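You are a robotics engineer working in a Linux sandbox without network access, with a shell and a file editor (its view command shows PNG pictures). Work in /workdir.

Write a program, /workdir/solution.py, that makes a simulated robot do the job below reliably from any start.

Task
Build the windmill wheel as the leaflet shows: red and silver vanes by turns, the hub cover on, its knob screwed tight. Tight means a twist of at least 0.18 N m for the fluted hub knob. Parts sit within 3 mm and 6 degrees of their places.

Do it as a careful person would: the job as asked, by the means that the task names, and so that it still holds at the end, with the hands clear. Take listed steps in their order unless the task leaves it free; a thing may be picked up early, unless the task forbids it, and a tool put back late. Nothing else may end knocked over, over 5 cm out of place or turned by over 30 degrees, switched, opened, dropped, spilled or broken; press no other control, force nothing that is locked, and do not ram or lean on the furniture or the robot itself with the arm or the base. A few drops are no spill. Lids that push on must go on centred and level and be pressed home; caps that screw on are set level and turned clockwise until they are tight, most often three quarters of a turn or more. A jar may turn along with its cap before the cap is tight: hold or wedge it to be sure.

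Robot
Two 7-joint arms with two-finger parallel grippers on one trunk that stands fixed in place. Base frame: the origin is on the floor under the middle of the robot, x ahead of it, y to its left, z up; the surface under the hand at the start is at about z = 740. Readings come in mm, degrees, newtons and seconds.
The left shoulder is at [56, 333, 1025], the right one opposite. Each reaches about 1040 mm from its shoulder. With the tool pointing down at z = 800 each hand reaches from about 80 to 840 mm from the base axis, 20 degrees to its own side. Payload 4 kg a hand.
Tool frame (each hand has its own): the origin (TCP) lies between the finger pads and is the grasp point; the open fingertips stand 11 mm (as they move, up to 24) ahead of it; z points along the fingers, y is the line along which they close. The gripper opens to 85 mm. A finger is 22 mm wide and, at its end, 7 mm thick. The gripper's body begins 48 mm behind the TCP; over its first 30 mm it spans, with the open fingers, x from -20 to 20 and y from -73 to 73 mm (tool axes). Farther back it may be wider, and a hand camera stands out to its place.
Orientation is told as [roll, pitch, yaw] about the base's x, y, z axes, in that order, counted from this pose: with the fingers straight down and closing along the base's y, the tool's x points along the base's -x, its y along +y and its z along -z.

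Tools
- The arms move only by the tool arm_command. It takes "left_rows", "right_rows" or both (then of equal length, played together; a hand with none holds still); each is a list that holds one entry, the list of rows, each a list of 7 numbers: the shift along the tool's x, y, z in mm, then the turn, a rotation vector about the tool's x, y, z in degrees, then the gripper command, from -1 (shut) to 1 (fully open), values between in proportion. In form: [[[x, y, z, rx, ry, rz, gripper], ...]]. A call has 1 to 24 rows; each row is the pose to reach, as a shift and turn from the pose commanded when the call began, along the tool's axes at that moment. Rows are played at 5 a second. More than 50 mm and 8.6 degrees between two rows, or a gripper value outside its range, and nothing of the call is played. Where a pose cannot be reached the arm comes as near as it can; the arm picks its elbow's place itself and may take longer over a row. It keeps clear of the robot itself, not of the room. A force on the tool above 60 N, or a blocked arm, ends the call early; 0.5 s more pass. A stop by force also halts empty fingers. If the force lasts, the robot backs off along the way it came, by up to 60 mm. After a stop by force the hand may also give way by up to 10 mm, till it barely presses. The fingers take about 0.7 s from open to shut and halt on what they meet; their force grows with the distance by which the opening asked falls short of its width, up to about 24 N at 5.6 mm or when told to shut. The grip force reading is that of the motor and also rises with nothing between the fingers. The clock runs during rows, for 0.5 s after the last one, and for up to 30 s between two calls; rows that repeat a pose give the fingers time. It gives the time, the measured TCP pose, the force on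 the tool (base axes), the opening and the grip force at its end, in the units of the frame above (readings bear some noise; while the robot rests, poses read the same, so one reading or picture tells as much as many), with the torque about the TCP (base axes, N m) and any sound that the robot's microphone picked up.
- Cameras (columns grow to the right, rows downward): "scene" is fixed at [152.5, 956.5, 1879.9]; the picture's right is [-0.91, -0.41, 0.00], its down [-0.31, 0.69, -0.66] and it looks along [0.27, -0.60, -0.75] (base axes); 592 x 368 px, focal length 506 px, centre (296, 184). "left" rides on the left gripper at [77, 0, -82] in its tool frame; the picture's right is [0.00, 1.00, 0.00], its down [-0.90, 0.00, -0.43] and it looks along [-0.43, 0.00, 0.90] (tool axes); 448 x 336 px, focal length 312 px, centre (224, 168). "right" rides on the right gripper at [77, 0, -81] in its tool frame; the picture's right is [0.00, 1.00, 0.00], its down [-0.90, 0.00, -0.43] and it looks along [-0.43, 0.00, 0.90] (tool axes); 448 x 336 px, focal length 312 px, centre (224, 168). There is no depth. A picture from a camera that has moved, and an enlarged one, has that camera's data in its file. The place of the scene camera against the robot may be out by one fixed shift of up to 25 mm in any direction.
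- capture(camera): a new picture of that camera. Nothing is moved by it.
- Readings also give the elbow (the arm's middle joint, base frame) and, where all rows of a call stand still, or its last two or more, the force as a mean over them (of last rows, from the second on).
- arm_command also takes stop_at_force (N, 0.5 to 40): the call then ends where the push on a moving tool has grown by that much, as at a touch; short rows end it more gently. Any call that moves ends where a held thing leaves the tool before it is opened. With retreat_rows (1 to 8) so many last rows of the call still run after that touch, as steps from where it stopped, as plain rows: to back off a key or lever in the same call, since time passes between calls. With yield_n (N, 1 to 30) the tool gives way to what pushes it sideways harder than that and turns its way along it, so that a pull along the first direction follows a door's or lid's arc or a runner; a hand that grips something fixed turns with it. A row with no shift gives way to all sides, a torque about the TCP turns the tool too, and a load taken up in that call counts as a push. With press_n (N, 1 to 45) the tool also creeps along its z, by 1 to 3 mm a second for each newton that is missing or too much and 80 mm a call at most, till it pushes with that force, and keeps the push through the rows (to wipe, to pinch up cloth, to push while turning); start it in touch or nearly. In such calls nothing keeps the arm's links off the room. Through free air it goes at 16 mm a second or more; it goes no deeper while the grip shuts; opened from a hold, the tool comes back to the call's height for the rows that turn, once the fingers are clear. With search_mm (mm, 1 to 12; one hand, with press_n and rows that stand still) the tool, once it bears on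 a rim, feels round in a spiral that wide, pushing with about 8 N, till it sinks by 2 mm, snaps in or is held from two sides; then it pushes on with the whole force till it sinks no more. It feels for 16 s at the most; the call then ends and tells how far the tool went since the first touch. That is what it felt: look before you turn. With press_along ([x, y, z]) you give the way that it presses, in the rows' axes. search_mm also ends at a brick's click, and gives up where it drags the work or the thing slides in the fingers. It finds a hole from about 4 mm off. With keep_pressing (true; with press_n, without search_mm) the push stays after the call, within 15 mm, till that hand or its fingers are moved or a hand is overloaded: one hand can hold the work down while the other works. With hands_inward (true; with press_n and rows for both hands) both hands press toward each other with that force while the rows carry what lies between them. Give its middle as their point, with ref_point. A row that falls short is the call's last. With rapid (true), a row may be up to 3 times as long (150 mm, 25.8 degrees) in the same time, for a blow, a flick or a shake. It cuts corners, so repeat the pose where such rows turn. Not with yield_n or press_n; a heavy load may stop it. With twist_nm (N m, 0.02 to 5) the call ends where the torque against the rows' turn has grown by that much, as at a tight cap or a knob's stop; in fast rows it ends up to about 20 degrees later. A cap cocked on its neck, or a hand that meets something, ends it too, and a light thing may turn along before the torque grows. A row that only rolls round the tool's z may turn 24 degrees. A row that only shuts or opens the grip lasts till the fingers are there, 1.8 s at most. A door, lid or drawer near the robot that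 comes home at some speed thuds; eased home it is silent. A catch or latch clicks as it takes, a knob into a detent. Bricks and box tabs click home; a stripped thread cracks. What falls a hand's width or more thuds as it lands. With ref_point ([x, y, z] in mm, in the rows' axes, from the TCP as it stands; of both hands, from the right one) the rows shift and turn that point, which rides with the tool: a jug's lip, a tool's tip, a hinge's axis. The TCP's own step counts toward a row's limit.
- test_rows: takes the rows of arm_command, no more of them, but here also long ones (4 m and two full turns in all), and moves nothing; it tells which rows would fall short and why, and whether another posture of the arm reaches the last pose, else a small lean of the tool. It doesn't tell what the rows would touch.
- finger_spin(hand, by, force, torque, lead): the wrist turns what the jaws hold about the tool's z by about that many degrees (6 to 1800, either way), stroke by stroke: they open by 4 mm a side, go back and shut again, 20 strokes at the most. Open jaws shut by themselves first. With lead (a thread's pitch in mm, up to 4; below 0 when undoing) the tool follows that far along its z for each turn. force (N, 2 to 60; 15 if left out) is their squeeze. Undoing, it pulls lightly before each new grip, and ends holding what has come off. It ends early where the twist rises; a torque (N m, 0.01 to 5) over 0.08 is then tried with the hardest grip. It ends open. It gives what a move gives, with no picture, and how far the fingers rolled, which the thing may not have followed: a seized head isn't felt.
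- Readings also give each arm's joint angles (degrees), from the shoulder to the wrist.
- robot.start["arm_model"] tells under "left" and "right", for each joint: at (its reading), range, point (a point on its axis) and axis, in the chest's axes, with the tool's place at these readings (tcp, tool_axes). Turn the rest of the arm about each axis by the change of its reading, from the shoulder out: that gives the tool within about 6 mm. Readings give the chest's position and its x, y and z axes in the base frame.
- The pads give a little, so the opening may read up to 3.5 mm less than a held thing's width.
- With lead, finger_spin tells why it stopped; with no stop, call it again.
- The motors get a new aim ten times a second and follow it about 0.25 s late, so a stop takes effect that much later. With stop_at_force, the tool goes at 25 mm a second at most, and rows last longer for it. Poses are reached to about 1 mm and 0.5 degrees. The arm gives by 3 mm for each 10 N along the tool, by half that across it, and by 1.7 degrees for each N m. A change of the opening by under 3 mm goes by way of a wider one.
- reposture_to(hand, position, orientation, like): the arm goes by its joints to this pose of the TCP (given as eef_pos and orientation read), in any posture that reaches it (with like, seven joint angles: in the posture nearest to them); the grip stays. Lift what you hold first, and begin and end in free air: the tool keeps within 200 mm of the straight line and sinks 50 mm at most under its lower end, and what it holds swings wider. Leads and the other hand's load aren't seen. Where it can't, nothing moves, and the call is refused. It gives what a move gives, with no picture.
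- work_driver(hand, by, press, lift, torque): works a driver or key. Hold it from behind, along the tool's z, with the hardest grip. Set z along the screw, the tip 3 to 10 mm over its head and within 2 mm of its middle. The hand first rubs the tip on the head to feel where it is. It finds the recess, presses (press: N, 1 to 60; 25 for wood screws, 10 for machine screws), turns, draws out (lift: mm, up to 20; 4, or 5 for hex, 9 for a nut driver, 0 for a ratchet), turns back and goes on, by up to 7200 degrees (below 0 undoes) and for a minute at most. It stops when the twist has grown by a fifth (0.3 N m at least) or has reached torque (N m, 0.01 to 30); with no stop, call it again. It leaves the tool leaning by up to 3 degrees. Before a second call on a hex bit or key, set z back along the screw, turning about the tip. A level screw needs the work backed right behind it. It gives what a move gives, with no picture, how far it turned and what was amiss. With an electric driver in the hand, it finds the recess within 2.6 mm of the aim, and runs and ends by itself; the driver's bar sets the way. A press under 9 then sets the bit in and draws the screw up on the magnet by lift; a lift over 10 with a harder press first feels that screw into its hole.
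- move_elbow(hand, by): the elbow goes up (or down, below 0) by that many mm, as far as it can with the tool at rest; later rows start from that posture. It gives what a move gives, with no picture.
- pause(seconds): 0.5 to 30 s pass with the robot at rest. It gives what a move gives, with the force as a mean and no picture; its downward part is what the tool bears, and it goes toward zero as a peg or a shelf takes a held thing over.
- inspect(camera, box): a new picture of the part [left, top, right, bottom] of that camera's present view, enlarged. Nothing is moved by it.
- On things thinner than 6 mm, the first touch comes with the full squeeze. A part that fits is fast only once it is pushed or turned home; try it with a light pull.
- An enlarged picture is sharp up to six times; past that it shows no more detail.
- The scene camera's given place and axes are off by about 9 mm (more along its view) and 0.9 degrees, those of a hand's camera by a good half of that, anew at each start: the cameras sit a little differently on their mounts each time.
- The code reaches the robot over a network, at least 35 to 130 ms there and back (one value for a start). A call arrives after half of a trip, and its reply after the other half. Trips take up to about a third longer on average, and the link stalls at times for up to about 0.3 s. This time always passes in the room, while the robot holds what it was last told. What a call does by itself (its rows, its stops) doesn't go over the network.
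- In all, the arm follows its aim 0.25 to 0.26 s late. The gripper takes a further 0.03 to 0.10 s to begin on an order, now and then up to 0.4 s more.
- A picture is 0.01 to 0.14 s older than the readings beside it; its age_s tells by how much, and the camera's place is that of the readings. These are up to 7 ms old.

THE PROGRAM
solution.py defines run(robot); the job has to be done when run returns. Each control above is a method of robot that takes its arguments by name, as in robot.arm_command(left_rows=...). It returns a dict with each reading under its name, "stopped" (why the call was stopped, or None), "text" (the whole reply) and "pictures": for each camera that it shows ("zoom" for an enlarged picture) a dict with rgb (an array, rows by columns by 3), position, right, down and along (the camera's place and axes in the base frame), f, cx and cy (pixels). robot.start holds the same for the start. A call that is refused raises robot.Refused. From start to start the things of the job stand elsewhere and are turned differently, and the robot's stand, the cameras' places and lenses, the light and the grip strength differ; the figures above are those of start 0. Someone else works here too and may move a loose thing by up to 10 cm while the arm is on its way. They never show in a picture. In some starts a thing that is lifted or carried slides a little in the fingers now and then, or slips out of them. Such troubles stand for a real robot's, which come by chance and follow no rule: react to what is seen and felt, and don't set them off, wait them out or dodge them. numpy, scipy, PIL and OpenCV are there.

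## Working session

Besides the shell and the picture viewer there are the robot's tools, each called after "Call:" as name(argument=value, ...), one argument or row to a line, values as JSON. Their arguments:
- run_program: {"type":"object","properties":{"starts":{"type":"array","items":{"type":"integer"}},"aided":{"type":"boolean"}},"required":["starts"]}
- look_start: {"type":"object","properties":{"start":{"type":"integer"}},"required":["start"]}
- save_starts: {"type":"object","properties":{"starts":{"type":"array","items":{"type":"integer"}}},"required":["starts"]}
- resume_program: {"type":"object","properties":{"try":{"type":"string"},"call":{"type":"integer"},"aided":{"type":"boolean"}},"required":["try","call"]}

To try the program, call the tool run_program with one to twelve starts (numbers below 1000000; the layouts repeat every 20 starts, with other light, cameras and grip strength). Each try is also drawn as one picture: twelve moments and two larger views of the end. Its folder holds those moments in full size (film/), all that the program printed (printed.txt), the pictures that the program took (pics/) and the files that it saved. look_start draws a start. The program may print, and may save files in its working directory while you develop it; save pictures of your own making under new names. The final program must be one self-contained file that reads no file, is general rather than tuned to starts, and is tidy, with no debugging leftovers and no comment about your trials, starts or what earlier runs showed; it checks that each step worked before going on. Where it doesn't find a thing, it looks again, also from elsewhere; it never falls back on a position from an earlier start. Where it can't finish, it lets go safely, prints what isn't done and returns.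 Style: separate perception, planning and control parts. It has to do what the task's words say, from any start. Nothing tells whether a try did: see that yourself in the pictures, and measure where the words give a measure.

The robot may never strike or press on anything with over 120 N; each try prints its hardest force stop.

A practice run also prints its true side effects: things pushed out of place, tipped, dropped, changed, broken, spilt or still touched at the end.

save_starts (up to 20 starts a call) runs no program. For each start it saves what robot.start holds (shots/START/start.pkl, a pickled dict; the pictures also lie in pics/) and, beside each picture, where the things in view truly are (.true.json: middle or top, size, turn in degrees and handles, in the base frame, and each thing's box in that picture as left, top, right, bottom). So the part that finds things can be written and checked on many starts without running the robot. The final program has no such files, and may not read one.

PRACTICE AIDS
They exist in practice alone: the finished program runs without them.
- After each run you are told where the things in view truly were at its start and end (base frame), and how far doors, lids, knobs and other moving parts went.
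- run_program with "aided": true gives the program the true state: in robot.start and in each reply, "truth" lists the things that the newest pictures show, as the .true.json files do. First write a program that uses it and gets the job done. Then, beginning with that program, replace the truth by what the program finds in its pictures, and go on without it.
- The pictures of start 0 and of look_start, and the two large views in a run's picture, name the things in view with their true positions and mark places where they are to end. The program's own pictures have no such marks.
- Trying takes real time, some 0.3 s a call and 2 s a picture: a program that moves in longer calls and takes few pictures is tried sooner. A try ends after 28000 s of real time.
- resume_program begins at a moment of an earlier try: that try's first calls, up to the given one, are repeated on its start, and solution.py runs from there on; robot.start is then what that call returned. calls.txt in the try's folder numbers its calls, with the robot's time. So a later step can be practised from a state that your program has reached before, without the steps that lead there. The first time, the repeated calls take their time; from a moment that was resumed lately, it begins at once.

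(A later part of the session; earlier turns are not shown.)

Call:
run_program(
  starts=[2,12,5,11],
  aided=true,
)

```text
start 2: the program ran to its end; ended at 740 s after 389 calls; force stops 0; side effects: none; picture: runs/013_start2/film.png
truly, at the start (base frame, mm): windmill wheel frame middle [597.0, 33.0, 771.0], turned -176.0 degrees; silver windmill vane middle [455.0, 491.0, 754.0], turned 107.0 degrees; red windmill vane middle [545.0, 255.0, 756.0], turned 4.0 degrees; silver windmill vane middle [539.0, 339.0, 756.0], turned 4.0 degrees; red windmill vane middle [531.0, -212.0, 756.0], turned 1.0 degrees; silver windmill vane middle [562.0, 470.0, 756.0], turned -98.0 degrees; red windmill vane middle [686.0, 348.0, 756.0], turned 4.0 degrees; silver windmill vane middle [525.0, -455.0, 754.0], turned -69.0 degrees; red windmill vane middle [532.0, -296.0, 756.0], turned 1.0 degrees; windmill hub cover middle [681.0, -270.0, 754.0], turned -180.0 degrees; fluted hub knob middle [687.0, 232.0, 756.0], turned 114.0 degrees; windmill vane tray middle [617.0, 344.0, 747.0], turned -86.0 degrees; windmill parts tray middle [611.0, -294.0, 747.0], turned -89.0 degrees
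truly, at the end (base frame, mm): windmill wheel frame middle [596.0, 30.0, 771.0], turned -174.0 degrees; silver windmill vane middle [685.0, 39.0, 760.0], turned 6.0 degrees; red windmill vane middle [539.0, -39.0, 760.0], turned -129.0 degrees; silver windmill vane middle [605.0, -59.0, 760.0], turned -84.0 degrees; red windmill vane middle [665.0, -26.0, 760.0], turned -39.0 degrees; silver windmill vane middle [507.0, 21.0, 760.0], turned -174.0 degrees; red windmill vane middle [653.0, 100.0, 760.0], turned 51.0 degrees; silver windmill vane middle [587.0, 119.0, 760.0], turned 96.0 degrees; red windmill vane middle [526.0, 87.0, 760.0], turned 141.0 degrees; windmill hub cover middle [596.0, 31.0, 782.0], turned -167.0 degrees; fluted hub knob middle [596.0, 30.0, 804.0], turned 58.0 degrees; windmill vane tray middle [616.0, 344.0, 747.0], turned -86.0 degrees; windmill parts tray middle [611.0, -294.0, 747.0], turned -89.0 degrees
 ERR [-0.8  1.3 -0.7] dyaw -0.2 true tilt 0
      FIT <genexpr> 0.90/78 silver vane [641.1  35.9 746.5] yaw 5.8 tilt 1.3 ERR [ 0.   1.4 -2.3] dyaw -0.2 true tilt 0
      FIT <genexpr> 0.97/78 red vane [623.8  66.6 748. ] yaw 50.9 tilt 0.1 ERR [-1.6  0.7  0.3] dyaw -0.1 true tilt 0
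      FIT <genexpr> 0.97/78 red vane [623.6  66.5 748.9] yaw 51.0 tilt 0.3 ERR [-1.7  0.6  0.9] dyaw -0.0 true tilt 0
      FIT <genexpr> 0.87/79 silver vane [589.9  76.8 747.7] yaw 95.6 tilt 0.5 ERR [-1.4  1.6 -0.5] dyaw -0.4 true tilt 0
      FIT <genexpr> 0.90/80 silver vane [590.5  78.5 747.2] yaw 95.2 tilt 5.4 ERR [-1.5  3.7 -3. ] dyaw -0.8 true tilt 0
      FIT <genexpr> 0.95/79 red vane [558.9  59.8 748. ] yaw 140.6 tilt 0.1 ERR [-1.   0.7  0.1] dyaw -0.4 true tilt 0
      FIT <genexpr> 0.95/79 red vane [559.   59.7 748.6] yaw 140.6 tilt 0.5 ERR [-0.9  0.6  0.6] dyaw -0.4 true tilt 0
      FIT <genexpr> 0.97/79 silver vane [548.8  25.8 747.7] yaw -174.5 tilt 0.6 ERR [-2.   0.6 -0.4] dyaw -0.5 true tilt 0
      FIT <genexpr> 0.98/78 silver vane [548.4  25.6 745.8] yaw -174.5 tilt 1.0 ERR [-2.3  0.6 -1.9] dyaw -0.5 true tilt 0
      FIT <genexpr> 0.97/78 red vane [565.6  -4.9 748.1] yaw -129.2 tilt 0.2 ERR [-1.1  0.1  0.4] dyaw -0.2 true tilt 0
      FIT <genexpr> 0.97/78 red vane [565.9  -4.7 749. ] yaw -129.1 tilt 0.5 ERR [-0.9  0.4  1.3] dyaw -0.1 true tilt 0
      FIT <genexpr> 0.89/79 silver vane [599.5 -15.6 748.2] yaw -84.2 tilt 0.4 ERR [-1.1 -0.2  0.8] dyaw -0.2 true tilt 0
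      FIT <genexpr> 0.89/79 silver vane [598.6 -16.2 746.2] yaw -84.2 tilt 3.9 ERR [-1.1 -0.9 -1.9] dyaw -0.2 true tilt 0
      FIT <genexpr> 0.97/78 red vane [630.4   2.  748.1] yaw -39.2 tilt 0.2 ERR [-0.6  0.2  0.4] dyaw -0.2 true tilt 0
      FIT <genexpr> 0.97/78 red vane [630.2   2.3 748.2] yaw -39.2 tilt 1.0 ERR [-0.9  0.5  0.9] dyaw -0.2 true tilt 0
      FIT <genexpr> 0.99/72 hub cover [594.5  31.5 772.3] yaw 5.7 tilt 0.0 ERR [-1.5  0.5  0.3] dyaw 0.0 true tilt 0
      FIT <genexpr> 0.99/72 hub cover [594.6  31.6 772.5] yaw 5.7 tilt 0.5 ERR [-1.4  0.7  0.5] dyaw 0.0 true tilt 0
      FIT <genexpr> 0.97/48 knob [594.5  31.  791.9] yaw 12.2 tilt 0.0 ERR [-1.5  1.  -0.1] dyaw -0.8 true tilt 0
      FIT <genexpr> 0.98/48 knob [594.5  31.4 790.7] yaw 13.3 tilt 1.0 ERR [-1.5  1.2 -1.3] dyaw 0.3 true tilt 0
[389] 740s l travel<park<withdraw n15 [398.4 520.2 961.4] f-0 l0 w84.8 F[ 1.1 -0.7 -0.4] sw2 q[-32  16  -3 104   1  60  28]
The windmill wheel is built and its knob is tight.
cpu 30 views 66

start 12: the program ran to its end; ended at 988 s after 483 calls; force stops 0; side effects: none; picture: runs/013_start12/film.png
truly, at the start (base frame, mm): windmill wheel frame middle [720.0, -82.0, 771.0], turned -93.0 degrees; silver windmill vane middle [601.0, 404.0, 752.0], turned 144.0 degrees; red windmill vane middle [617.0, 138.0, 756.0], turned -6.0 degrees; silver windmill vane middle [606.0, 256.0, 756.0], turned 97.0 degrees; red windmill vane middle [535.0, -247.0, 752.0], turned 84.0 degrees; silver windmill vane middle [780.0, 289.0, 756.0], turned -6.0 degrees; red windmill vane middle [771.0, 206.0, 756.0], turned -6.0 degrees; silver windmill vane middle [610.0, -470.0, 756.0], turned -7.0 degrees; red windmill vane middle [620.0, -387.0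, 756.0], turned -7.0 degrees; windmill hub cover middle [745.0, -443.0, 754.0], turned -6.0 degrees; fluted hub knob middle [757.0, 132.0, 756.0], turned -76.0 degrees; windmill vane tray middle [703.0, 213.0, 747.0], turned -96.0 degrees; windmill parts tray middle [697.0, -396.0, 747.0], turned -97.0 degrees
truly, at the end (base frame, mm): windmill wheel frame middle [711.0, -88.0, 771.0], turned -99.0 degrees; silver windmill vane middle [623.0, -74.0, 760.0], turned 170.0 degrees; red windmill vane middle [784.0, -36.0, 760.0], turned 36.0 degrees; silver windmill vane middle [800.0, -103.0, 760.0], turned -10.0 degrees; red windmill vane middle [638.0, -140.0, 760.0], turned -145.0 degrees; silver windmill vane middle [726.0, 0.0, 760.0], turned 81.0 degrees; red windmill vane middle [763.0, -161.0, 760.0], turned -55.0 degrees; silver windmill vane middle [696.0, -177.0, 760.0], turned -100.0 degrees; red windmill vane middle [659.0, -15.0, 760.0], turned 126.0 degrees; windmill hub cover middle [711.0, -89.0, 782.0], turned 14.0 degrees; fluted hub knob middle [711.0, -88.0, 804.0], turned 180.0 degrees; windmill parts tray middle [697.0, -396.0, 747.0], turned -97.0 degrees
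0.9 -0.6] dyaw -0.0 true tilt 0
      FIT <genexpr> 0.95/70 silver vane [757.1 -94.6 746.7] yaw -10.1 tilt 1.7 ERR [ 0.7  0.8 -2.4] dyaw -0.1 true tilt 0
      FIT <genexpr> 0.94/78 red vane [748.  -60.8 748. ] yaw 35.6 tilt 0.1 ERR [-0.3  0.8  0.2] dyaw -0.4 true tilt 0
      FIT <genexpr> 0.94/77 red vane [747.8 -60.8 748.2] yaw 35.6 tilt 0.5 ERR [-0.5  0.6  0.6] dyaw -0.4 true tilt 0
      FIT <genexpr> 0.91/78 silver vane [718.  -42.4 747.9] yaw 80.5 tilt 0.3 ERR [-0.7  0.9 -0.1] dyaw -0.5 true tilt 0
      FIT <genexpr> 0.92/78 silver vane [717.5 -42.9 749.5] yaw 80.6 tilt 2.0 ERR [-0.9  0.5  1. ] dyaw -0.4 true tilt 0
      FIT <genexpr> 0.93/79 red vane [684.1 -50.7 748. ] yaw 125.8 tilt 0.0 ERR [-0.5 -0.   0.2] dyaw -0.2 true tilt 0
      FIT <genexpr> 0.95/78 red vane [684.1 -50.9 747.8] yaw 125.8 tilt 0.9 ERR [-0.4 -0.3  0.5] dyaw -0.2 true tilt 0
      FIT <genexpr> 0.88/79 silver vane [665.9 -81.1 747.9] yaw 170.4 tilt 0.3 ERR [-0.4  0.3 -0.1] dyaw 0.4 true tilt 0
      FIT <genexpr> 0.89/79 silver vane [666.1 -81.5 747.7] yaw 170.5 tilt 2.3 ERR [-0.   0.2  0.2] dyaw 0.5 true tilt 0
      FIT <genexpr> 0.94/75 red vane [ 674.1 -114.4  748. ] yaw -144.6 tilt 0.1 ERR [0.3 0.2 0.2] dyaw 0.4 true tilt 0
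      FIT <genexpr> 0.94/76 red vane [ 674.2 -114.4  748.3] yaw -144.6 tilt 0.5 ERR [0.4 0.2 0.4] dyaw 0.4 true tilt 0
      FIT <genexpr> 0.79/78 silver vane [ 704.1 -132.3  748. ] yaw -99.8 tilt 0.0 ERR [0.7 1.4 0.2] dyaw 0.2 true tilt 0
      FIT <genexpr> 0.80/79 silver vane [ 702.8 -133.1  747.3] yaw -99.9 tilt 4.9 ERR [ 0.4  0.5 -0.5] dyaw 0.1 true tilt 0
      FIT <genexpr> 0.96/67 red vane [ 737.8 -124.4  748. ] yaw -54.9 tilt 0.0 ERR [0.  0.6 0.2] dyaw 0.1 true tilt 0
      FIT <genexpr> 0.96/67 red vane [ 737.8 -124.2  748.5] yaw -54.9 tilt 0.7 ERR [-0.1  0.9  0.8] dyaw 0.1 true tilt 0
      FIT <genexpr> 0.97/74 hub cover [711.1 -88.1 772.5] yaw -9.2 tilt 0.0 ERR [0.1 0.9 0.5] dyaw 0.0 true tilt 0
      FIT <genexpr> 0.98/72 hub cover [711.2 -88.  773.3] yaw -9.2 tilt 1.5 ERR [0.5 1.  1.3] dyaw 0.0 true tilt 0
      FIT <genexpr> 0.92/48 knob [711.4 -87.7 791.7] yaw 1.3 tilt 0.1 ERR [ 0.3  0.3 -0.3] dyaw 1.3 true tilt 0
      FIT <genexpr> 0.96/48 knob [711.9 -87.7 787.6] yaw -0.0 tilt 0.8 ERR [ 0.7  0.3 -4.4] dyaw -0.0 true tilt 0
[483] 988s r travel<park<withdraw n16 [ 398.4 -518.7  961.4] f-0 l0 w85.3 F[-0.5  0.   0.5] sw0 q[-25  16   6 104  -2  60  31] stops so far: 1
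The windmill wheel is built and its knob is tight.
cpu 34 views 77

start 5: the program ran to its end; ended at 897 s after 440 calls; force stops 0; side effects: none; picture: runs/013_start5/film.png
truly, at the start (base frame, mm): windmill wheel frame middle [609.0, -26.0, 771.0], turned 105.0 degrees; silver windmill vane middle [520.0, 482.0, 752.0], turned 138.0 degrees; red windmill vane middle [590.0, 206.0, 756.0], turned 7.0 degrees; silver windmill vane middle [580.0, 289.0, 756.0], turned 7.0 degrees; red windmill vane middle [606.0, -273.0, 756.0], turned -14.0 degrees; silver windmill vane middle [716.0, 389.0, 756.0], turned 7.0 degrees; red windmill vane middle [726.0, 306.0, 756.0], turned 7.0 degrees; silver windmill vane middle [544.0, -478.0, 756.0], turned 56.0 degrees; red windmill vane middle [586.0, -354.0, 756.0], turned -14.0 degrees; windmill hub cover middle [744.0, -363.0, 754.0], turned 65.0 degrees; fluted hub knob middle [699.0, 191.0, 756.0], turned 124.0 degrees; windmill vane tray middle [658.0, 298.0, 747.0], turned -83.0 degrees; windmill parts tray middle [662.0, -373.0, 747.0], turned -104.0 degrees
truly, at the end (base frame, mm): windmill wheel frame middle [610.0, -33.0, 771.0], turned 101.0 degrees; silver windmill vane middle [628.0, -121.0, 760.0], turned -78.0 degrees; red windmill vane middle [660.0, 42.0, 760.0], turned 56.0 degrees; silver windmill vane middle [522.0, -50.0, 760.0], turned -170.0 degrees; red windmill vane middle [536.0, 17.0, 760.0], turned 146.0 degrees; silver windmill vane middle [593.0, 55.0, 760.0], turned 101.0 degrees; red windmill vane middle [560.0, -107.0, 760.0], turned -124.0 degrees; silver windmill vane middle [698.0, -15.0, 760.0], turned 12.0 degrees; red windmill vane middle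 [685.0, -83.0, 760.0], turned -33.0 degrees; windmill hub cover middle [610.0, -32.0, 782.0], turned 106.0 degrees; fluted hub knob middle [610.0, -33.0, 804.0], turned 65.0 degrees; windmill parts tray middle [662.0, -373.0, 747.0], turned -104.0 degrees; windmill vane tray middle [658.0, 298.0, 747.0], turned -83.0 degrees
ilt 0.8 ERR [ 0.4 -0.5 -0.7] dyaw -0.0 true tilt 0
      FIT <genexpr> 0.90/77 silver vane [656.5 -24.4 745.9] yaw 11.9 tilt 1.7 ERR [ 1.7 -0.2 -3.1] dyaw -0.1 true tilt 0
      FIT <genexpr> 0.96/78 red vane [636.1   5.1 748. ] yaw 56.1 tilt 0.1 ERR [ 0.6 -0.5  0.1] dyaw 0.1 true tilt 0
      FIT <genexpr> 0.96/78 red vane [636.    5.  748.4] yaw 56.2 tilt 0.3 ERR [ 0.5 -0.5  0.4] dyaw 0.2 true tilt 0
      FIT <genexpr> 0.81/79 silver vane [601.5  12.6 747.9] yaw 101.1 tilt 0.1 ERR [ 0.1  0.7 -0. ] dyaw 0.1 true tilt 0
      FIT <genexpr> 0.86/80 silver vane [602.4  14.3 745.9] yaw 100.6 tilt 6.4 ERR [ 0.1  2.8 -4.4] dyaw -0.4 true tilt 0
      FIT <genexpr> 0.95/79 red vane [572.6  -7.6 748. ] yaw 145.7 tilt 0.1 ERR [0.3 0.2 0.2] dyaw -0.3 true tilt 0
      FIT <genexpr> 0.95/79 red vane [572.7  -7.9 748.1] yaw 145.7 tilt 1.1 ERR [ 0.6 -0.1  0.7] dyaw -0.3 true tilt 0
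      FIT <genexpr> 0.97/79 silver vane [565.4 -42.3 747.7] yaw -169.8 tilt 0.4 ERR [ 0.2 -0.  -0.4] dyaw 0.2 true tilt 0
      FIT <genexpr> 0.98/78 silver vane [564.7 -42.4 745.3] yaw -169.9 tilt 0.6 ERR [-0.6 -0.2 -2.7] dyaw 0.1 true tilt 0
      FIT <genexpr> 0.96/78 red vane [585.1 -71.1 748. ] yaw -124.4 tilt 0.1 ERR [ 0.3 -0.3  0.2] dyaw -0.4 true tilt 0
      FIT <genexpr> 0.96/78 red vane [585.3 -71.  748.8] yaw -124.4 tilt 0.6 ERR [ 0.3 -0.2  0.8] dyaw -0.4 true tilt 0
      FIT <genexpr> 0.86/78 silver vane [619.1 -78.2 748. ] yaw -78.4 tilt 0.3 ERR [ 0.  -0.2  0.2] dyaw -0.4 true tilt 0
      FIT <genexpr> 0.88/78 silver vane [618.7 -79.2 746.2] yaw -78.5 tilt 3.8 ERR [ 0.2 -1.1 -1.8] dyaw -0.5 true tilt 0
      FIT <genexpr> 0.96/61 red vane [648.6 -58.6 748. ] yaw -33.5 tilt 0.1 ERR [0.2 0.1 0.1] dyaw -0.5 true tilt 0
      FIT <genexpr> 0.96/60 red vane [648.5 -58.3 748.2] yaw -33.5 tilt 1.2 ERR [-0.1  0.3  0.7] dyaw -0.5 true tilt 0
      FIT <genexpr> 0.98/73 hub cover [610.5 -32.6 772. ] yaw 10.8 tilt 0.1 ERR [ 0.5 -0.6  0. ] dyaw 0.0 true tilt 0
      FIT <genexpr> 0.98/73 hub cover [610.5 -32.6 772.1] yaw 10.8 tilt 0.0 ERR [ 0.5 -0.6  0.1] dyaw 0.0 true tilt 0
      FIT <genexpr> 0.95/48 knob [610.5 -33.3 791.8] yaw 20.5 tilt 0.1 ERR [ 0.5 -0.3 -0.2] dyaw 0.5 true tilt 0
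      FIT <genexpr> 0.98/48 knob [610.8 -34.  788.3] yaw 19.4 tilt 1.9 ERR [ 0.8 -0.6 -3.7] dyaw -0.6 true tilt 0
[440] 897s r travel<park<withdraw n15 [ 398.8 -518.6  959.2] f0 l0 w85.1 F[0.  0.1 0.7] sw0 q[-25  16   5 105  -2  59  31]
The windmill wheel is built and its knob is tight.
cpu 30 views 65

start 11: the program ran to its end; ended at 887 s after 435 calls; force stops 0; side effects: none; picture: runs/013_start11/film.png
truly, at the start (base frame, mm): windmill wheel frame middle [715.0, -80.0, 771.0], turned -90.0 degrees; silver windmill vane middle [694.0, 383.0, 756.0], turned 75.0 degrees; red windmill vane middle [600.0, 177.0, 756.0], turned -5.0 degrees; silver windmill vane middle [607.0, 260.0, 756.0], turned -5.0 degrees; red windmill vane middle [666.0, -285.0, 756.0], turned 1.0 degrees; silver windmill vane middle [795.0, 378.0, 755.0], turned 91.0 degrees; red windmill vane middle [748.0, 224.0, 756.0], turned 1.0 degrees; silver windmill vane middle [741.0, -503.0, 756.0], turned 76.0 degrees; red windmill vane middle [667.0, -368.0, 756.0], turned 1.0 degrees; windmill hub cover middle [815.0, -367.0, 754.0], turned 1.0 degrees; fluted hub knob middle [874.0, 26.0, 752.0], turned -15.0 degrees; windmill parts tray middle [745.0, -367.0, 747.0], turned -89.0 degrees; windmill vane tray middle [685.0, 254.0, 747.0], turned -95.0 degrees
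truly, at the end (base frame, mm): windmill wheel frame middle [708.0, -90.0, 771.0], turned -96.0 degrees; silver windmill vane middle [797.0, -100.0, 760.0], turned -7.0 degrees; red windmill vane middle [652.0, -19.0, 760.0], turned 128.0 degrees; silver windmill vane middle [718.0, 0.0, 760.0], turned 84.0 degrees; red windmill vane middle [638.0, -145.0, 760.0], turned -142.0 degrees; silver windmill vane middle [619.0, -80.0, 760.0], turned 174.0 degrees; red windmill vane middle [763.0, -160.0, 760.0], turned -52.0 degrees; silver windmill vane middle [698.0, -179.0, 760.0], turned -96.0 degrees; red windmill vane middle [778.0, -34.0, 760.0], turned 39.0 degrees; windmill hub cover middle [708.0, -90.0, 782.0], turned 18.0 degrees; fluted hub knob middle [708.0, -90.0, 804.0], turned -26.0 degrees; windmill parts tray middle [745.0, -368.0, 747.0], turned -89.0 degrees; windmill vane tray middle [685.0, 254.0, 747.0], turned -95.0 degrees
] dyaw -0.1 true tilt 0
      FIT <genexpr> 0.92/77 silver vane [755.  -96.1 745.3] yaw -7.2 tilt 0.9 ERR [ 1.7 -1.5 -2.9] dyaw -0.2 true tilt 0
      FIT <genexpr> 0.96/78 red vane [744.5 -62.2 748.1] yaw 38.1 tilt 0.1 ERR [ 1.1 -1.1  0.3] dyaw -0.9 true tilt 0
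      FIT <genexpr> 0.96/78 red vane [744.2 -62.4 748.9] yaw 38.2 tilt 0.7 ERR [ 0.7 -1.4  1.2] dyaw -0.8 true tilt 0
      FIT <genexpr> 0.86/79 silver vane [713.6 -43.7 748.3] yaw 83.4 tilt 0.5 ERR [ 0.5 -0.2  0.8] dyaw -0.6 true tilt 0
      FIT <genexpr> 0.87/80 silver vane [715.2 -43.  745.8] yaw 83.3 tilt 6.3 ERR [ 1.1  1.  -3.2] dyaw -0.7 true tilt 0
      FIT <genexpr> 0.95/79 red vane [679.7 -54.2 748.1] yaw 127.9 tilt 0.1 ERR [ 0.8 -0.6  0.4] dyaw -0.1 true tilt 0
      FIT <genexpr> 0.95/79 red vane [679.8 -54.6 748.6] yaw 127.9 tilt 0.6 ERR [ 1.  -1.   1.2] dyaw -0.1 true tilt 0
      FIT <genexpr> 0.94/79 silver vane [662.4 -85.5 748. ] yaw 172.9 tilt 0.2 ERR [-0.2 -0.1  0. ] dyaw -1.1 true tilt 0
      FIT <genexpr> 0.94/79 silver vane [662.6 -85.9 747.7] yaw 173.0 tilt 2.2 ERR [ 0.3 -0.2  0.5] dyaw -1.0 true tilt 0
      FIT <genexpr> 0.95/79 red vane [ 672.3 -119.1  748.1] yaw -142.5 tilt 0.1 ERR [-0.5 -0.8  0.4] dyaw -0.5 true tilt 0
      FIT <genexpr> 0.95/79 red vane [ 672.6 -119.   748.8] yaw -142.5 tilt 0.6 ERR [-0.2 -0.6  1.3] dyaw -0.5 true tilt 0
      FIT <genexpr> 0.98/78 silver vane [ 702.8 -135.8  748. ] yaw -96.6 tilt 0.2 ERR [-0.2 -0.4  0.3] dyaw -0.6 true tilt 0
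      FIT <genexpr> 0.98/78 silver vane [ 702.5 -136.1  747.7] yaw -96.7 tilt 1.5 ERR [-0.3 -0.8 -0.3] dyaw -0.7 true tilt 0
      FIT <genexpr> 0.97/58 red vane [ 736.6 -126.7  748.1] yaw -52.7 tilt 0.1 ERR [ 0.2 -1.7  0.4] dyaw -0.7 true tilt 0
      FIT <genexpr> 0.97/58 red vane [ 736.4 -126.6  748.7] yaw -52.7 tilt 0.2 ERR [ 0.  -1.5  0.9] dyaw -0.7 true tilt 0
      FIT <genexpr> 0.98/72 hub cover [708.4 -91.  772.7] yaw -7.0 tilt 0.1 ERR [ 0.4 -1.   0.7] dyaw 0.0 true tilt 0
      FIT <genexpr> 0.99/72 hub cover [708.3 -91.  773.4] yaw -7.0 tilt 0.8 ERR [ 0.1 -1.   1.4] dyaw 0.0 true tilt 0
      FIT <genexpr> 0.96/48 knob [708.2 -90.8 791.8] yaw -25.8 tilt 0.0 ERR [ 0.2 -0.8 -0.2] dyaw 0.2 true tilt 0
      FIT <genexpr> 0.97/48 knob [708.2 -90.4 790.2] yaw -26.3 tilt 1.0 ERR [ 0.2 -0.7 -1.8] dyaw -0.3 true tilt 0
[435] 887s r travel<park<withdraw n16 [ 401.1 -520.   960.4] f0 l0 w85.0 F[0.9 0.1 0. ] sw0 q[-27  16   3 104  -1  60  30]
The windmill wheel is built and its knob is tight.
cpu 27 views 65
```

```bash
cd /workdir; for s in 2 12 5 11; do echo == $s; grep -E "Setback|heard|out of reach|stops so far: 1" runs/013_start$s/printed.txt | grep -vE "stops so far: 1$" | cut -c1-250 | head -8; grep -c TWIST runs/013_start$s/printed.txt; done;  sed -n '/send<screw_knob/,$p' runs/013_start12/printed.txt | grep -v FIT | sed -E 's/ +/ /g; s/ sw[0-9]+ q\[[^]]*\]//; s/<screw_knob//; s/the commanded.*//; s/stops so far: 1//' | cut -c1-190 | head -120
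```

```text
== 2
Setback: the red vane does not go home
8
== 12
Setback: the silver vane has left the right hand
[46] move_elbow {'hand': 'right', 'by': 200} None ['right hand out of reach, approached as far as the arm can: row 1']
Setback: the silver vane cannot be gripped as planned
Setback: the silver vane first has to lie elsewhere
Setback: the knob does not tighten
[442] 933s r tighten<screw_knob n1 [711.8 -82.  819.9] f-56 l0 w30.7 F[-0.6  0.3 -0.9] sw8 q[ 24  68  13  32 -12  81 -73] stops so far: 1 stopped in row 1 (right hand): the arm was blocked; the commanded pose is now the measured one
[446] 941s r press<tighten<screw_knob n19 [714.7 -83.5 824.9] f82 l0 w31.8 F[ 1.5 -0.5 -0.2] sw12 q[19 68 -8 32  8 80 59] stops so far: 1 stopped in row 2 (right hand): the torque grew by the amount asked; the commanded pose is now the measured one
10
== 5
Setback: the hub cover does not lie where it was seen before
Setback: the knob does not tighten
Setback: the wheel frame has moved
10
== 11
Setback: the red vane does not lie where it was seen before
14
[261] 465s r travel<send n17 [714.3 -83.6 872.3] f88 l0 w60.3 F[ 0.1 0.8 -0.5]
[262] view 67 right wheel_now
 WHEEL True wheel frame [718.5 -82.4 740. ] yaw -2.3 tilt 0.0 ERR [ 0.5 -0.4 0.4] dyaw -0.3 true tilt 0 (0.81, 130)
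[263] 469s l travel n15 [662.6 73.5 871.2] f20 l36 w0.0 F[-0.1 0.6 -0.6]
[264] 470s l move n5 [674.3 32.9 808.3] f20 l36 w0.0 F[0.4 0.5 1.1]
[265] view 68 right wheel_now
 WHEEL True wheel frame [718.4 -82.2 740. ] yaw -2.3 tilt 0.0 ERR [ 0.4 -0.2 0.4] dyaw -0.3 true tilt 0 (0.83, 128)
[266] 472s l move<hold_frame n2 [677.1 33.5 796.2] f20 l36 w0.0 F[0.2 0.6 0.3]
[267] 474s l feel_toward<hold_frame n9 [674.8 31.8 769.7] f21 l36 w0.0 F[-0.1 0.7 1. ] stopped in row 9 (left hand): the force on the tool changed by as much as was asked; 
[268] 476s l press<hold_frame n5 [675. 31.7 769.6] f20 l36 w0.0 F[-6.7 3. 15.7]
[269] view 69 right wheel_now
 WHEEL True wheel frame [718.3 -82. 740. ] yaw -2.3 tilt 0.0 ERR [0.3 1. 0.4] dyaw -0.3 true tilt 0 (0.84, 127)
[270] 477s r move<tighten n2 [717.4 -82.4 859.7] f88 l0 w46.5 F[-0.1 0. -0.2]
[271] 479s r feel_toward<tighten n10 [718.9 -82.6 826.1] f88 l0 w46.5 F[-0.6 0.2 -0.5]
[272] 481s r set_opening<tighten n1 [718.1 -81.8 825.7] f88 l0 w32.0 F[-1.4 0.5 1.2]
[273] 485s r press<tighten n19 [718.7 -83.1 825.1] f-47 l0 w32.0 F[-1.9 0.2 2.2]
[274] 486s r set_opening<tighten n1 [718.6 -82.9 821.8] f-47 l0 w45.7 F[ 0.8 0.7 -0.4]
[275] 491s r tighten n20 [717.9 -81.2 825.7] f88 l0 w45.7 F[ 1. 0.2 -0.4]
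[276] 492s r set_opening<tighten n1 [718.6 -81.6 825.5] f88 l0 w31.8 F[ 1.7 -0.8 -0.2]
[277] 497s r press<tighten n19 [719.3 -83.5 824.7] f-48 l0 w31.8 F[ 1.1 -2.1 4.7]
[278] 499s r set_opening<tighten n1 [718.9 -83.4 825.2] f-47 l0 w46.0 F[ 0.5 -0.2 -0.5]
[279] 503s r tighten n20 [717.9 -81.3 821. ] f88 l0 w45.7 F[-0.2 -0.7 0.2]
[280] 505s r set_opening<tighten n1 [718.7 -81.1 821.7] f88 l0 w31.4 F[ 2.3 -0.7 1.4]
[281] 510s r press<tighten n19 [719.5 -84.4 821.2] f-47 l0 w31.4 F[ 0.4 -3.6 5.3]
[282] 512s r set_opening<tighten n1 [719.1 -84.3 821.5] f-47 l0 w46.9 F[ 0. -0.4 0.1]
[283] 516s r tighten n19 [717.7 -80.6 821.5] f88 l0 w46.3 F[-0.1 0.7 -0.8]
[284] 517s r set_opening<tighten n1 [718.6 -80.9 821.6] f88 l0 w31.4 F[3.4 0.2 0.1]
[285] 522s r press<tighten n19 [720. -85.2 821.2] f-47 l0 w31.4 F[ 0.6 -3.2 4.1]
[286] 523s r set_opening<tighten n1 [719.7 -85.2 821.6] f-47 l0 w45.5 F[-0.6 0.2 -0.4]
[287] 527s r tighten n19 [715.5 -79.3 819.7] f88 l0 w45.5 F[-0.2 -0.3 -0.7]
[288] 528s r set_opening<tighten n1 [717.1 -80.5 820.4] f88 l0 w31.6 F[ 4. -0.1 0. ]
[289] 533s r press<tighten n19 [719.5 -87. 819.9] f-48 l0 w31.6 F[-0.1 -4.9 3.8]
[290] 534s r set_opening<tighten n1 [719.7 -86.8 819.6] f-48 l0 w46.4 F[ 0. 0.1 -0.5]
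[291] 539s r tighten n20 [716.8 -77.1 822.5] f88 l0 w46.4 F[ 0.1 -0.7 0.7]
[292] 540s r set_opening<tighten n1 [717.3 -77.1 822.8] f88 l0 w31.6 F[2.2 0.7 0. ]
[293] 545s r press<tighten n19 [720.2 -91.1 822.4] f-48 l1 w31.6 F[ 3.1 -10.5 4.6]
[294] 547s r set_opening<tighten n1 [719.9 -91.1 822.8] f-48 l1 w45.7 F[ 0.2 0. -0.5]
[295] 551s r tighten n20 [716.1 -73. 821.8] f88 l1 w45.7 F[-0.6 0.2 -0.1]
[296] 553s r set_opening<tighten n1 [718.1 -73.9 823. ] f88 l1 w31.7 F[ 3.6 -0.1 0.1]
[297] 558s r press<tighten n19 [719.5 -92.7 822.4] f-47 l1 w31.7 F[ 1.4 -11.7 3.3]
[298] 559s r set_opening<tighten n1 [719.2 -92.7 822.8] f-47 l1 w46.0 F[ 0.8 -0.2 -0.3]
[299] 564s r tighten n19 [715.4 -69.5 820.2] f88 l1 w46.0 F[ 0.3 -0.3 -0.2]
[300] 565s r set_opening<tighten n1 [716.9 -70.6 821.2] f88 l1 w30.2 F[ 3.2 -2. 0.7]
[301] 570s r press<tighten n19 [720.3 -93.8 820.6] f-48 l1 w30.2 F[ 0.2 -13.4 4.7]
[302] 572s r set_opening<tighten n1 [720.1 -93.7 821.1] f-48 l1 w46.2 F[ 0.4 -0.4 -0.1]
[303] 576s r tighten n20 [715.8 -69.8 821.1] f88 l0 w46.2 F[-0.7 -0.7 0. ]
[304] 578s r set_opening<tighten n1 [717.6 -70.8 822. ] f88 l1 w31.7 F[ 3.1 -1.1 0.7]
[305] 583s r press<tighten n19 [720.1 -93.2 821.5] f-47 l1 w31.7 F[ -0.1 -12.5 4.5]
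[306] 584s r set_opening<tighten n1 [719.7 -93.2 821.9] f-47 l1 w46.1 F[0.4 0.5 0.5]
[307] 589s r tighten n20 [715.1 -71. 821.6] f88 l0 w46.1 F[0. 0.2 0. ]
[308] 590s r set_opening<tighten n1 [716.8 -72.3 822.8] f88 l1 w31.3 F[ 3.1 -1.4 0.9]
[309] 595s r press<tighten n19 [720.9 -92.3 822.1] f-47 l0 w31.3 F[ 2.7 -10.5 2.8]
[310] 597s r set_opening<tighten n1 [720.6 -92.3 822.5] f-47 l0 w46.3 F[ 0. -0.2 0.2]
[311] 601s r tighten n19 [716.3 -71.2 822.8] f88 l0 w46.3 F[0.5 0.1 0.1]
[312] 602s r set_opening<tighten n1 [717.9 -71.8 822.9] f88 l1 w31.6 F[3.7 0.9 0.2]
[313] 607s r press<tighten n19 [720.2 -92.8 822.4] f-48 l1 w31.6 F[ 0.2 -10.4 4.5]
[314] 608s r set_opening<tighten n1 [719.8 -92.8 822.8] f-48 l1 w46.2 F[-0.2 0.6 1. ]
[315] 613s r tighten n20 [716. -72.4 821.5] f88 l1 w46.2 F[ 0.5 -0.5 -0.1]
[316] 614s r set_opening<tighten n1 [717.1 -72.3 822.8] f88 l1 w31.1 F[ 3.2 -0.5 0.5]
[317] 620s r press<tighten n19 [720.1 -92.6 822.3] f-48 l1 w31.1 F[ 0. -11.4 4.4]
[318] 621s r set_opening<tighten n1 [719.9 -92.6 822.5] f-48 l1 w45.3 F[-0.2 -0.4 -0.3]
[319] 626s r tighten n20 [716.4 -70.2 823.6] f88 l1 w45.3 F[-0.7 -0.2 0.7]
[320] 627s r set_opening<tighten n1 [716.8 -70.3 823.7] f88 l1 w30.5 F[ 0.4 -0.4 2. ]
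[321] 633s r press<tighten n23 [722.8 -89.7 823.1] f-4 l0 w30.5 F[ 3.5 -7.3 4.8]
[322] 637s r press<tighten n11 [717.9 -89.4 822.9] f-48 l1 w30.5 F[ 2.8 -13.4 3.5]
[323] 638s r set_opening<tighten n1 [717.6 -89.4 823.1] f-48 l0 w45.8 F[ 0. -0.6 0. ]
[324] 643s r tighten n20 [714.3 -67.2 824. ] f88 l0 w45.8 F[-0.3 0.3 -0.1]
[325] 644s r set_opening<tighten n1 [715.8 -68.2 824.9] f88 l1 w31.5 F[ 2.2 -0.8 0.8]
[326] 649s r press<tighten n23 [721.9 -88.5 824.2] f-4 l0 w31.1 F[ 5.6 -6. 5.3]
[327] 652s r press<tighten n11 [716.5 -90. 823.7] f-48 l1 w31.1 F[ 2.7 -13.9 4.4]
[328] 653s r set_opening<tighten n1 [716.1 -90. 824.1] f-48 l1 w46.3 F[-0.5 0.6 0.2]
[329] 658s r tighten n20 [716.5 -67.7 823.1] f88 l1 w46.3 F[ 0.5 0.8 -0.7]
[330] 659s r set_opening<tighten n1 [716.5 -67.7 823.6] f88 l1 w30.6 F[-2.7 0.9 2.7]
[331] 666s r press<tighten n23 [723.8 -88. 822.9] f-4 l1 w30.6 F[ 6.3 -5.5 4.8]
[332] 670s r press<tighten n11 [717.2 -89.8 822.7] f-48 l0 w30.6 F[ 1.7 -14.9 3.9]
[333] 672s r set_opening<tighten n1 [717.1 -89.9 823.1] f-48 l0 w45.7 F[-0.7 0.3 0.3]
[334] 676s r tighten n20 [713.7 -67.7 822.2] f88 l1 w45.7 F[0. 0.9 0. ]
[335] 678s r set_opening<tighten n1 [714.5 -67.8 823.7] f88 l1 w31.4 F[0.4 0.2 1.9]
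[336] 683s r press<tighten n23 [722.8 -87.1 823.1] f-4 l1 w31.4 F[ 4.1 -4.4 4.3]
[337] 686s r press<tighten n11 [717.7 -89.7 822.8] f-47 l1 w31.4 F[ 0.4 -14. 3.7]
[338] 688s r set_opening<tighten n1 [717.4 -89.7 823.1] f-47 l1 w46.3 F[ 0.8 -0.2 0. ]
[339] 692s r tighten n20 [714.7 -70.1 823.8] f88 l1 w46.3 F[-0.3 1. 0.4]
[340] 693s r set_opening<tighten n1 [712.5 -69.9 822.9] f88 l1 w31.5 F[-4.5 -1.3 1.1]
[341] 698s r press<tighten n23 [724.3 -87.3 822.7] f-4 l1 w31.5 F[ 5.2 -4.9 4.2]
[342] 701s r press<tighten n11 [716.7 -89.4 822.1] f-48 l1 w31.5 F[ -1.1 -13. 5.3]
[343] 703s r set_opening<tighten n1 [716.6 -89.3 822.5] f-48 l1 w46.5 F[ 0.5 -0.8 1.1]
[344] 707s r tighten n20 [714.2 -70.1 820.5] f88 l1 w46.5 F[-0.3 -0.1 1. ]
[345] 709s r set_opening<tighten n1 [713.5 -70.3 821.7] f88 l1 w31.7 F[-3.5 -0.6 2.5]
[346] 714s r press<tighten n23 [723.8 -87. 821.3] f-4 l1 w31.7 F[ 6.1 -4.6 6. ]
[347] 717s r press<tighten n11 [716.7 -89.6 820.8] f-47 l1 w30.8 F[ -0.7 -14.4 4.9]
[348] 718s r set_opening<tighten n1 [716.5 -89.6 821.2] f-47 l1 w46.3 F[-0.1 -0.1 0.7]
[349] 723s r tighten n20 [715.2 -69.6 821.2] f88 l1 w46.3 F[-0.2 0.7 -1. ]
[350] 724s r set_opening<tighten n1 [713.3 -69.6 822.8] f88 l1 w31.0 F[-6. -2.3 1.8]
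[351] 730s r press<tighten n23 [723.4 -88.1 822.6] f-4 l1 w31.0 F[ 5.8 -5.1 3.7]
[352] 733s r press<tighten n11 [717.3 -89.4 822.2] f-48 l1 w31.0 F[ -0.5 -13.7 4. ]
[353] 734s r set_opening<tighten n1 [717. -89.5 822.7] f-48 l1 w45.8 F[ 0.5 0.1 -0.1]
[354] 739s r tighten n20 [714.9 -69.9 821.4] f88 l1 w45.8 F[-0.3 0.2 0.1]
[355] 740s r set_opening<tighten n1 [713.7 -69.6 820.7] f88 l1 w31.6 F[-5.3 -1.5 1.4]
[356] 746s r press<tighten n23 [723.9 -86.6 820.3] f-4 l1 w31.6 F[ 6.7 -3.7 4.5]
[357] 748s r press<tighten n11 [717. -89.4 820. ] f-48 l1 w31.6 F[ 1.7 -12.9 5. ]
[358] 750s r set_opening<tighten n1 [716.6 -89.6 820.4] f-48 l1 w46.1 F[-0.5 0.1 1.6]
[359] 754s r tighten n20 [715. -70.6 823.1] f88 l1 w46.1 F[ 0.6 -0.5 0.3]
[360] 756s r set_opening<tighten n1 [715.2 -70.8 822.4] f88 l1 w31.2 F[-0.3 0.4 0.3]
[361] 761s r press<tighten n23 [723.3 -85. 822. ] f-4 l1 w31.2 F[ 4.3 -3.2 3.4]
[362] 764s r press<tighten n11 [716.6 -89.9 821.5] f-47 l1 w31.2 F[ -1.2 -10.6 4.3]
[363] 765s r set_opening<tighten n1 [716.4 -89.9 821.9] f-47 l1 w46.0 F[ 0.1 -0.4 -0.5]
[364] 770s r tighten n19 [715.4 -70.8 821.7] f88 l1 w46.0 F[ 0.1 -0.5 0.3]
[365] 771s r set_opening<tighten n1 [712.4 -70.2 822.3] f88 l1 w31.0 F[-6.5 -0.6 2.3]
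[366] 776s r press<tighten n23 [726.3 -87.6 822.1] f-4 l1 w31.0 F[ 5.9 -5. 4.8]
[367] 779s r press<tighten n11 [717.4 -90.2 821.7] f-48 l0 w31.0 F[ 1.9 -11.3 4.4]
[368] 780s r set_opening<tighten n1 [717.1 -90.4 822.1] f-48 l0 w46.9 F[ 0.9 0.7 -1. ]
[369] 785s r tighten n20 [715.2 -69.7 821. ] f88 l1 w46.9 F[-0.4 -0.3 -0.6]
[370] 786s r set_opening<tighten n1 [713.6 -69.7 821.3] f88 l1 w31.7 F[-5.5 -1.9 0.8]
[371] 791s r press<tighten n23 [723.8 -88. 821.2] f-4 l1 w31.7 F[ 4.8 -4.2 5.6]
[372] 794s r press<tighten n11 [716.6 -88.2 820.8] f-47 l1 w31.7 F[ -1.6 -12.8 3.8]
[373] 796s r set_opening<tighten n1 [716.3 -88.2 821.2] f-47 l1 w46.0 F[ 0.5 -0.7 -1.2]
[374] 800s r tighten n20 [715.6 -70.8 822.8] f88 l1 w46.0 F[ 0.4 -0.3 0.8]
[375] 801s r set_opening<tighten n1 [713. -70.1 822.1] f88 l1 w31.1 F[-5.8 -1.3 1.6]
[376] 807s r press<tighten n23 [725.5 -86.2 821.7] f-4 l1 w31.1 F[ 4.6 -3.8 6.3]
[377] 811s r press<tighten n11 [717.2 -89.7 821.2] f-48 l0 w31.1 F[ 0.3 -11.4 3.8]
```

```bash
cd /workdir && for s in 2 11; do echo == $s; grep -B12 -A75 -m1 "^time" runs/013_start$s/printed.txt | grep -vE "FIT|^left|^chest" | sed -E 's/ +/ /g; s/ sw[0-9]+ q\[[^]]*\]//; s/<screw_knob//; s/stops so far: 1//' | cut -c1-420 | sed '/withdraw\|wheel_views/,$d'; done
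```

```text
== 2
[330] 645s l set_opening<tighten n1 [593.2 33.2 824. ] f34 l0 w32.0 F[-5.3 6.4 4. ]
[331] 650s l press<tighten n23 [595.2 34.6 823.8] f-57 l0 w32.0 F[-3.9 8.3 4.1]
[332] 653s l press<tighten n11 [596.1 34.2 823.5] f-101 l0 w32.0 F[-2.3 10. 3. ]
[333] 655s l set_opening<tighten n1 [595.9 34.2 823.8] f-101 l0 w46.5 F[-0.3 0.8 0.6]
[334] 659s l tighten n20 [593.7 25.4 824.2] f34 l1 w46.5 F[-0.9 -0.1 -0.1]
[335] 660s l set_opening<tighten n1 [591.1 29.7 824.6] f34 l0 w31.7 F[-5.8 7.3 3.8]
[336] 666s l press<tighten n23 [596.6 36.9 824.4] f-57 l0 w31.7 F[-3.8 11.4 3.8]
[337] 668s l press<tighten n11 [596.7 33. 823.8] f-101 l0 w31.7 F[ 1.7 10.4 3.8]
[338] 670s l set_opening<tighten n1 [596.4 33. 824.1] f-101 l0 w46.4 F[-1.1 0.8 0.6]
[339] 674s l tighten n20 [591.7 23.6 824.8] f33 l1 w46.4 F[0.3 0.4 0.4]
[340] 675s l set_opening<tighten n1 [591.2 25.1 824. ] f34 l1 w31.0 F[-1.9 2.6 1.3]
[341] 680s l press<tighten n23 [593.9 33.2 824. ] f-25 l0 w30.7 F[ 0.3 -0.3 0.5] stopped in row 16 (left hand): the torque grew by the amount asked; the commanded pose is now the measured one
time: 681.5
right_eef_pos: [654.5, -77.4, 769.7]
right_orientation: [-36.1, 0.5, -153.7]
right_contact_force: [1.4, -3.4, 14.5]
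right_mean force: [0.54, -2.82, 15.69]
right_still pressing with: 15
right_torque: [0.0, 0.13, 0.02]
right_gripper_width: 0.0
right_grip_force: 25.2
right_joint angles: [3.5, 72.0, -12.0, 45.1, -23.6, 76.2, 26.4]
right_elbow: [460.0, -311.7, 1156.1]
 TWIST -0.03
[346] 686s l tighten n1 [594.1 33.3 824. ] f-28 l0 w30.7 F[0.4 2.5 1. ]
 TWIST 0.08
[351] 691s l tighten n1 [594.3 33.6 824. ] f-32 l0 w30.7 F[-1.2 2.9 -0.6]
 TWIST 0.116
[356] 696s l tighten n1 [594.2 33.9 823.8] f-36 l0 w30.7 F[ 0.6 3.5 -0.6]
 TWIST 0.142
[361] 701s l tighten n1 [594.4 34. 824.2] f-40 l0 w31.4 F[ 0.1 2.6 -1.4]
 TWIST 0.254
[366] 706s l tighten n1 [594.7 34. 824.6] f-44 l0 w31.4 F[ 1.9 4.3 -1.2]
 TWIST 0.161
[371] 711s l tighten n1 [594.5 34. 824.7] f-48 l0 w31.4 F[ 2.9 3.7 -1.7]
 TWIST 0.261
[376] 717s l tighten n1 [594.2 33.7 825.3] f-51 l0 w31.4 F[ 1.3 4.6 -0.4]
 TWIST 0.309
[381] 723s l set_opening n1 [592.7 33.6 824.8] f-52 l0 w46.0 F[0.2 0.3 0. ]
[382] 724s l move<rise n5 [592.6 30.3 866.6] f-53 l0 w46.0 F[ 1. -0.3 0.6]
[383] 726s r move<rise n5 [650.4 -76.5 804. ] f26 l36 w0.0 F[ 0.1 0.9 -0.5]
[384] 728s r move n5 [ 669.1 -114.1 860.5] f26 l36 w0.0 F[ 0.2 -0.5 0.4]
[385] 731s r travel<park n14 [ 399.4 -519.9 959.5] f0 l0 w0.0 F[ 0. -0.2 0.2]
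[386] view 64 left screw_knob
 WHEEL True wheel frame [595. 30.6 740. ] yaw 5.7 tilt 0.0 ERR [-1. 0.6 0.4] dyaw -0.3 true tilt 0 (0.83, 106)
[387] 734s l travel<send<view_from n8 [580.6 65.8 991.8] f-90 l26 w84.8 F[ 0.1 0.3 -0.3]
== 11
[342] 757s r set_opening<tighten n1 [712.5 -82.2 822.1] f90 l1 w31.9 F[-5.1 -0.8 2.2]
[343] 762s r press<tighten n23 [724.1 -97.2 821.1] f-2 l1 w31.9 F[ 4.8 -4.1 4.3]
[344] 765s r press<tighten n11 [ 717.4 -100.2 820.4] f-46 l1 w31.9 F[ 1.9 -11.4 4.3]
[345] 766s r set_opening<tighten n1 [ 717. -100.2 820.9] f-46 l1 w45.9 F[ 0.7 0.3 -0.5]
[346] 771s r tighten n20 [717.3 -83.2 821.5] f90 l1 w45.9 F[-0.8 -0.2 1. ]
[347] 773s r set_opening<tighten n1 [714.9 -82.7 822.2] f90 l1 w31.6 F[-4.2 -1. 1.9]
[348] 778s r press<tighten n23 [724.9 -96.1 821.6] f-1 l1 w31.6 F[ 4.2 -1.6 4.4]
[349] 780s r press<tighten n11 [ 717.7 -101.9 820.9] f-46 l1 w31.6 F[ 1. -9.9 3.9]
[350] 782s r set_opening<tighten n1 [ 717.8 -101.5 820.9] f-46 l1 w46.4 F[-0.3 -0.1 -0.4]
[351] 786s r tighten n20 [716. -82.2 822.5] f90 l1 w46.4 F[-0.7 -0.4 0. ]
[352] 787s r set_opening<tighten n1 [713.8 -82.5 822.7] f90 l1 w31.3 F[-5.4 -0.5 1.2]
[353] 793s r press<tighten n23 [722.6 -93.8 822.4] f24 l1 w31.3 F[ 2. -0.4 -0.1] stopped in row 17 (right hand): the torque grew by the amount asked; the commanded pose is now the measured one
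time: 794.4
right_eef_pos: [722.6, -93.8, 822.4]
right_orientation: [0.0, 0.8, -155.6]
right_contact_force: [0.7, 0.6, 0.1]
right_mean force: [0.86, 0.58, 0.11]
right_torque: [0.0, 0.02, -0.04]
right_gripper_width: 31.3
right_grip_force: 20.0
right_joint angles: [19.6, 67.8, 0.4, 31.8, -0.5, 79.7, 5.1]
right_elbow: [431.2, -203.5, 1185.4]
 TWIST -0.032
[358] 798s r tighten n1 [720.4 -94.6 822.8] f21 l0 w31.3 F[ 1.9 -1.7 -3.3]
 TWIST 0.025
[363] 803s r tighten n1 [719.4 -95.1 823.9] f16 l0 w31.3 F[ 2.1 -4.8 -3.5]
 TWIST 0.077
[368] 808s r tighten n1 [717.6 -95.8 824.6] f12 l0 w31.3 F[ 2. -5. -4.3]
 TWIST 0.102
[373] 813s r tighten n1 [718.7 -94.1 825.8] f9 l0 w31.3 F[ 0.7 -7.5 -2.4]
 TWIST 0.122
[378] 818s r tighten n1 [719.2 -94.9 825.9] f5 l0 w31.3 F[ 1.4 -7.7 -3.2]
 TWIST 0.126
[383] 824s r tighten n1 [719.3 -94.6 826.4] f1 l0 w31.3 F[ 2.5 -8.1 -2.7]
 TWIST 0.14
[388] 829s r tighten n1 [719.2 -94.9 826.4] f-3 l0 w31.3 F[ 1.9 -7.8 -1.5]
 TWIST 0.188
[393] 834s r tighten n1 [719.9 -94.9 826.5] f-7 l0 w30.9 F[ 2.9 -9.2 -0.5]
 TWIST 0.171
[398] 839s r tighten n1 [719.9 -94.9 826.6] f-11 l0 w30.9 F[ 1.3 -10.7 -1. ]
 TWIST 0.204
[403] 844s r tighten n1 [720.3 -95.4 825.8] f-15 l0 w30.9 F[ 2.1 -12.5 0.6]
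 TWIST 0.233
[408] 849s r tighten n1 [720.8 -95.8 826.3] f-19 l0 w30.2 F[ 4. -12.5 0.9]
 TWIST 0.174
[413] 854s r tighten n1 [718.9 -95.9 826. ] f-23 l0 w29.6 F[ 4.4 -15.2 2.2]
 TWIST 0.272
[418] 859s r tighten n1 [719.5 -95.3 826.2] f-27 l0 w29.1 F[ 4.3 -17.5 1.6]
 TWIST 0.309
[423] 866s r set_opening n1 [719.5 -97.5 823.5] f-27 l0 w45.4 F[ 0.4 0.1 -0.4]
[424] 867s r move<rise n5 [714.8 -78.9 865.2] f-27 l1 w45.4 F[-0.5 -0.1 0.2]
[425] 869s l move<rise n5 [675. 19.7 805.2] f22 l36 w0.1 F[0.2 0.1 0.1]
[426] 870s l move n5 [660. 58. 862.4] f22 l36 w0.1 F[-0.2 -0.5 0.2]
[427] 874s l travel<park n15 [397.8 521. 955.6] f-0 l0 w0.1 F[ 0.7 -0.2 -0.9]
[428] view 61 right screw_knob
 WHEEL False wheel frame [719. -93.3 740. ] yaw -0.4 tilt 0.0 ERR [11. -3.3 0.4] dyaw 5.6 true tilt 0 (0.12, 117)
[429] 878s r travel<send<view_from n14 [ 683.8 -123.1 1080.5] f60 l25 w85.0 F[-0.6 -0.3 -0.2]
[430] view 62 right view_from<overhead_views<regain_wheel
 WHEEL True wheel frame [708. -89.8 740. ] yaw -7.0 tilt 0.0 ERR [-0. 0.2 0.4] dyaw -1.0 true tilt 0 (0.6, 162)
[431] 880s r travel<send<view_from n6 [ 691.6 -123.3 995.3] f90 l26 w85.0 F[0.3 0.3 0.4]
```

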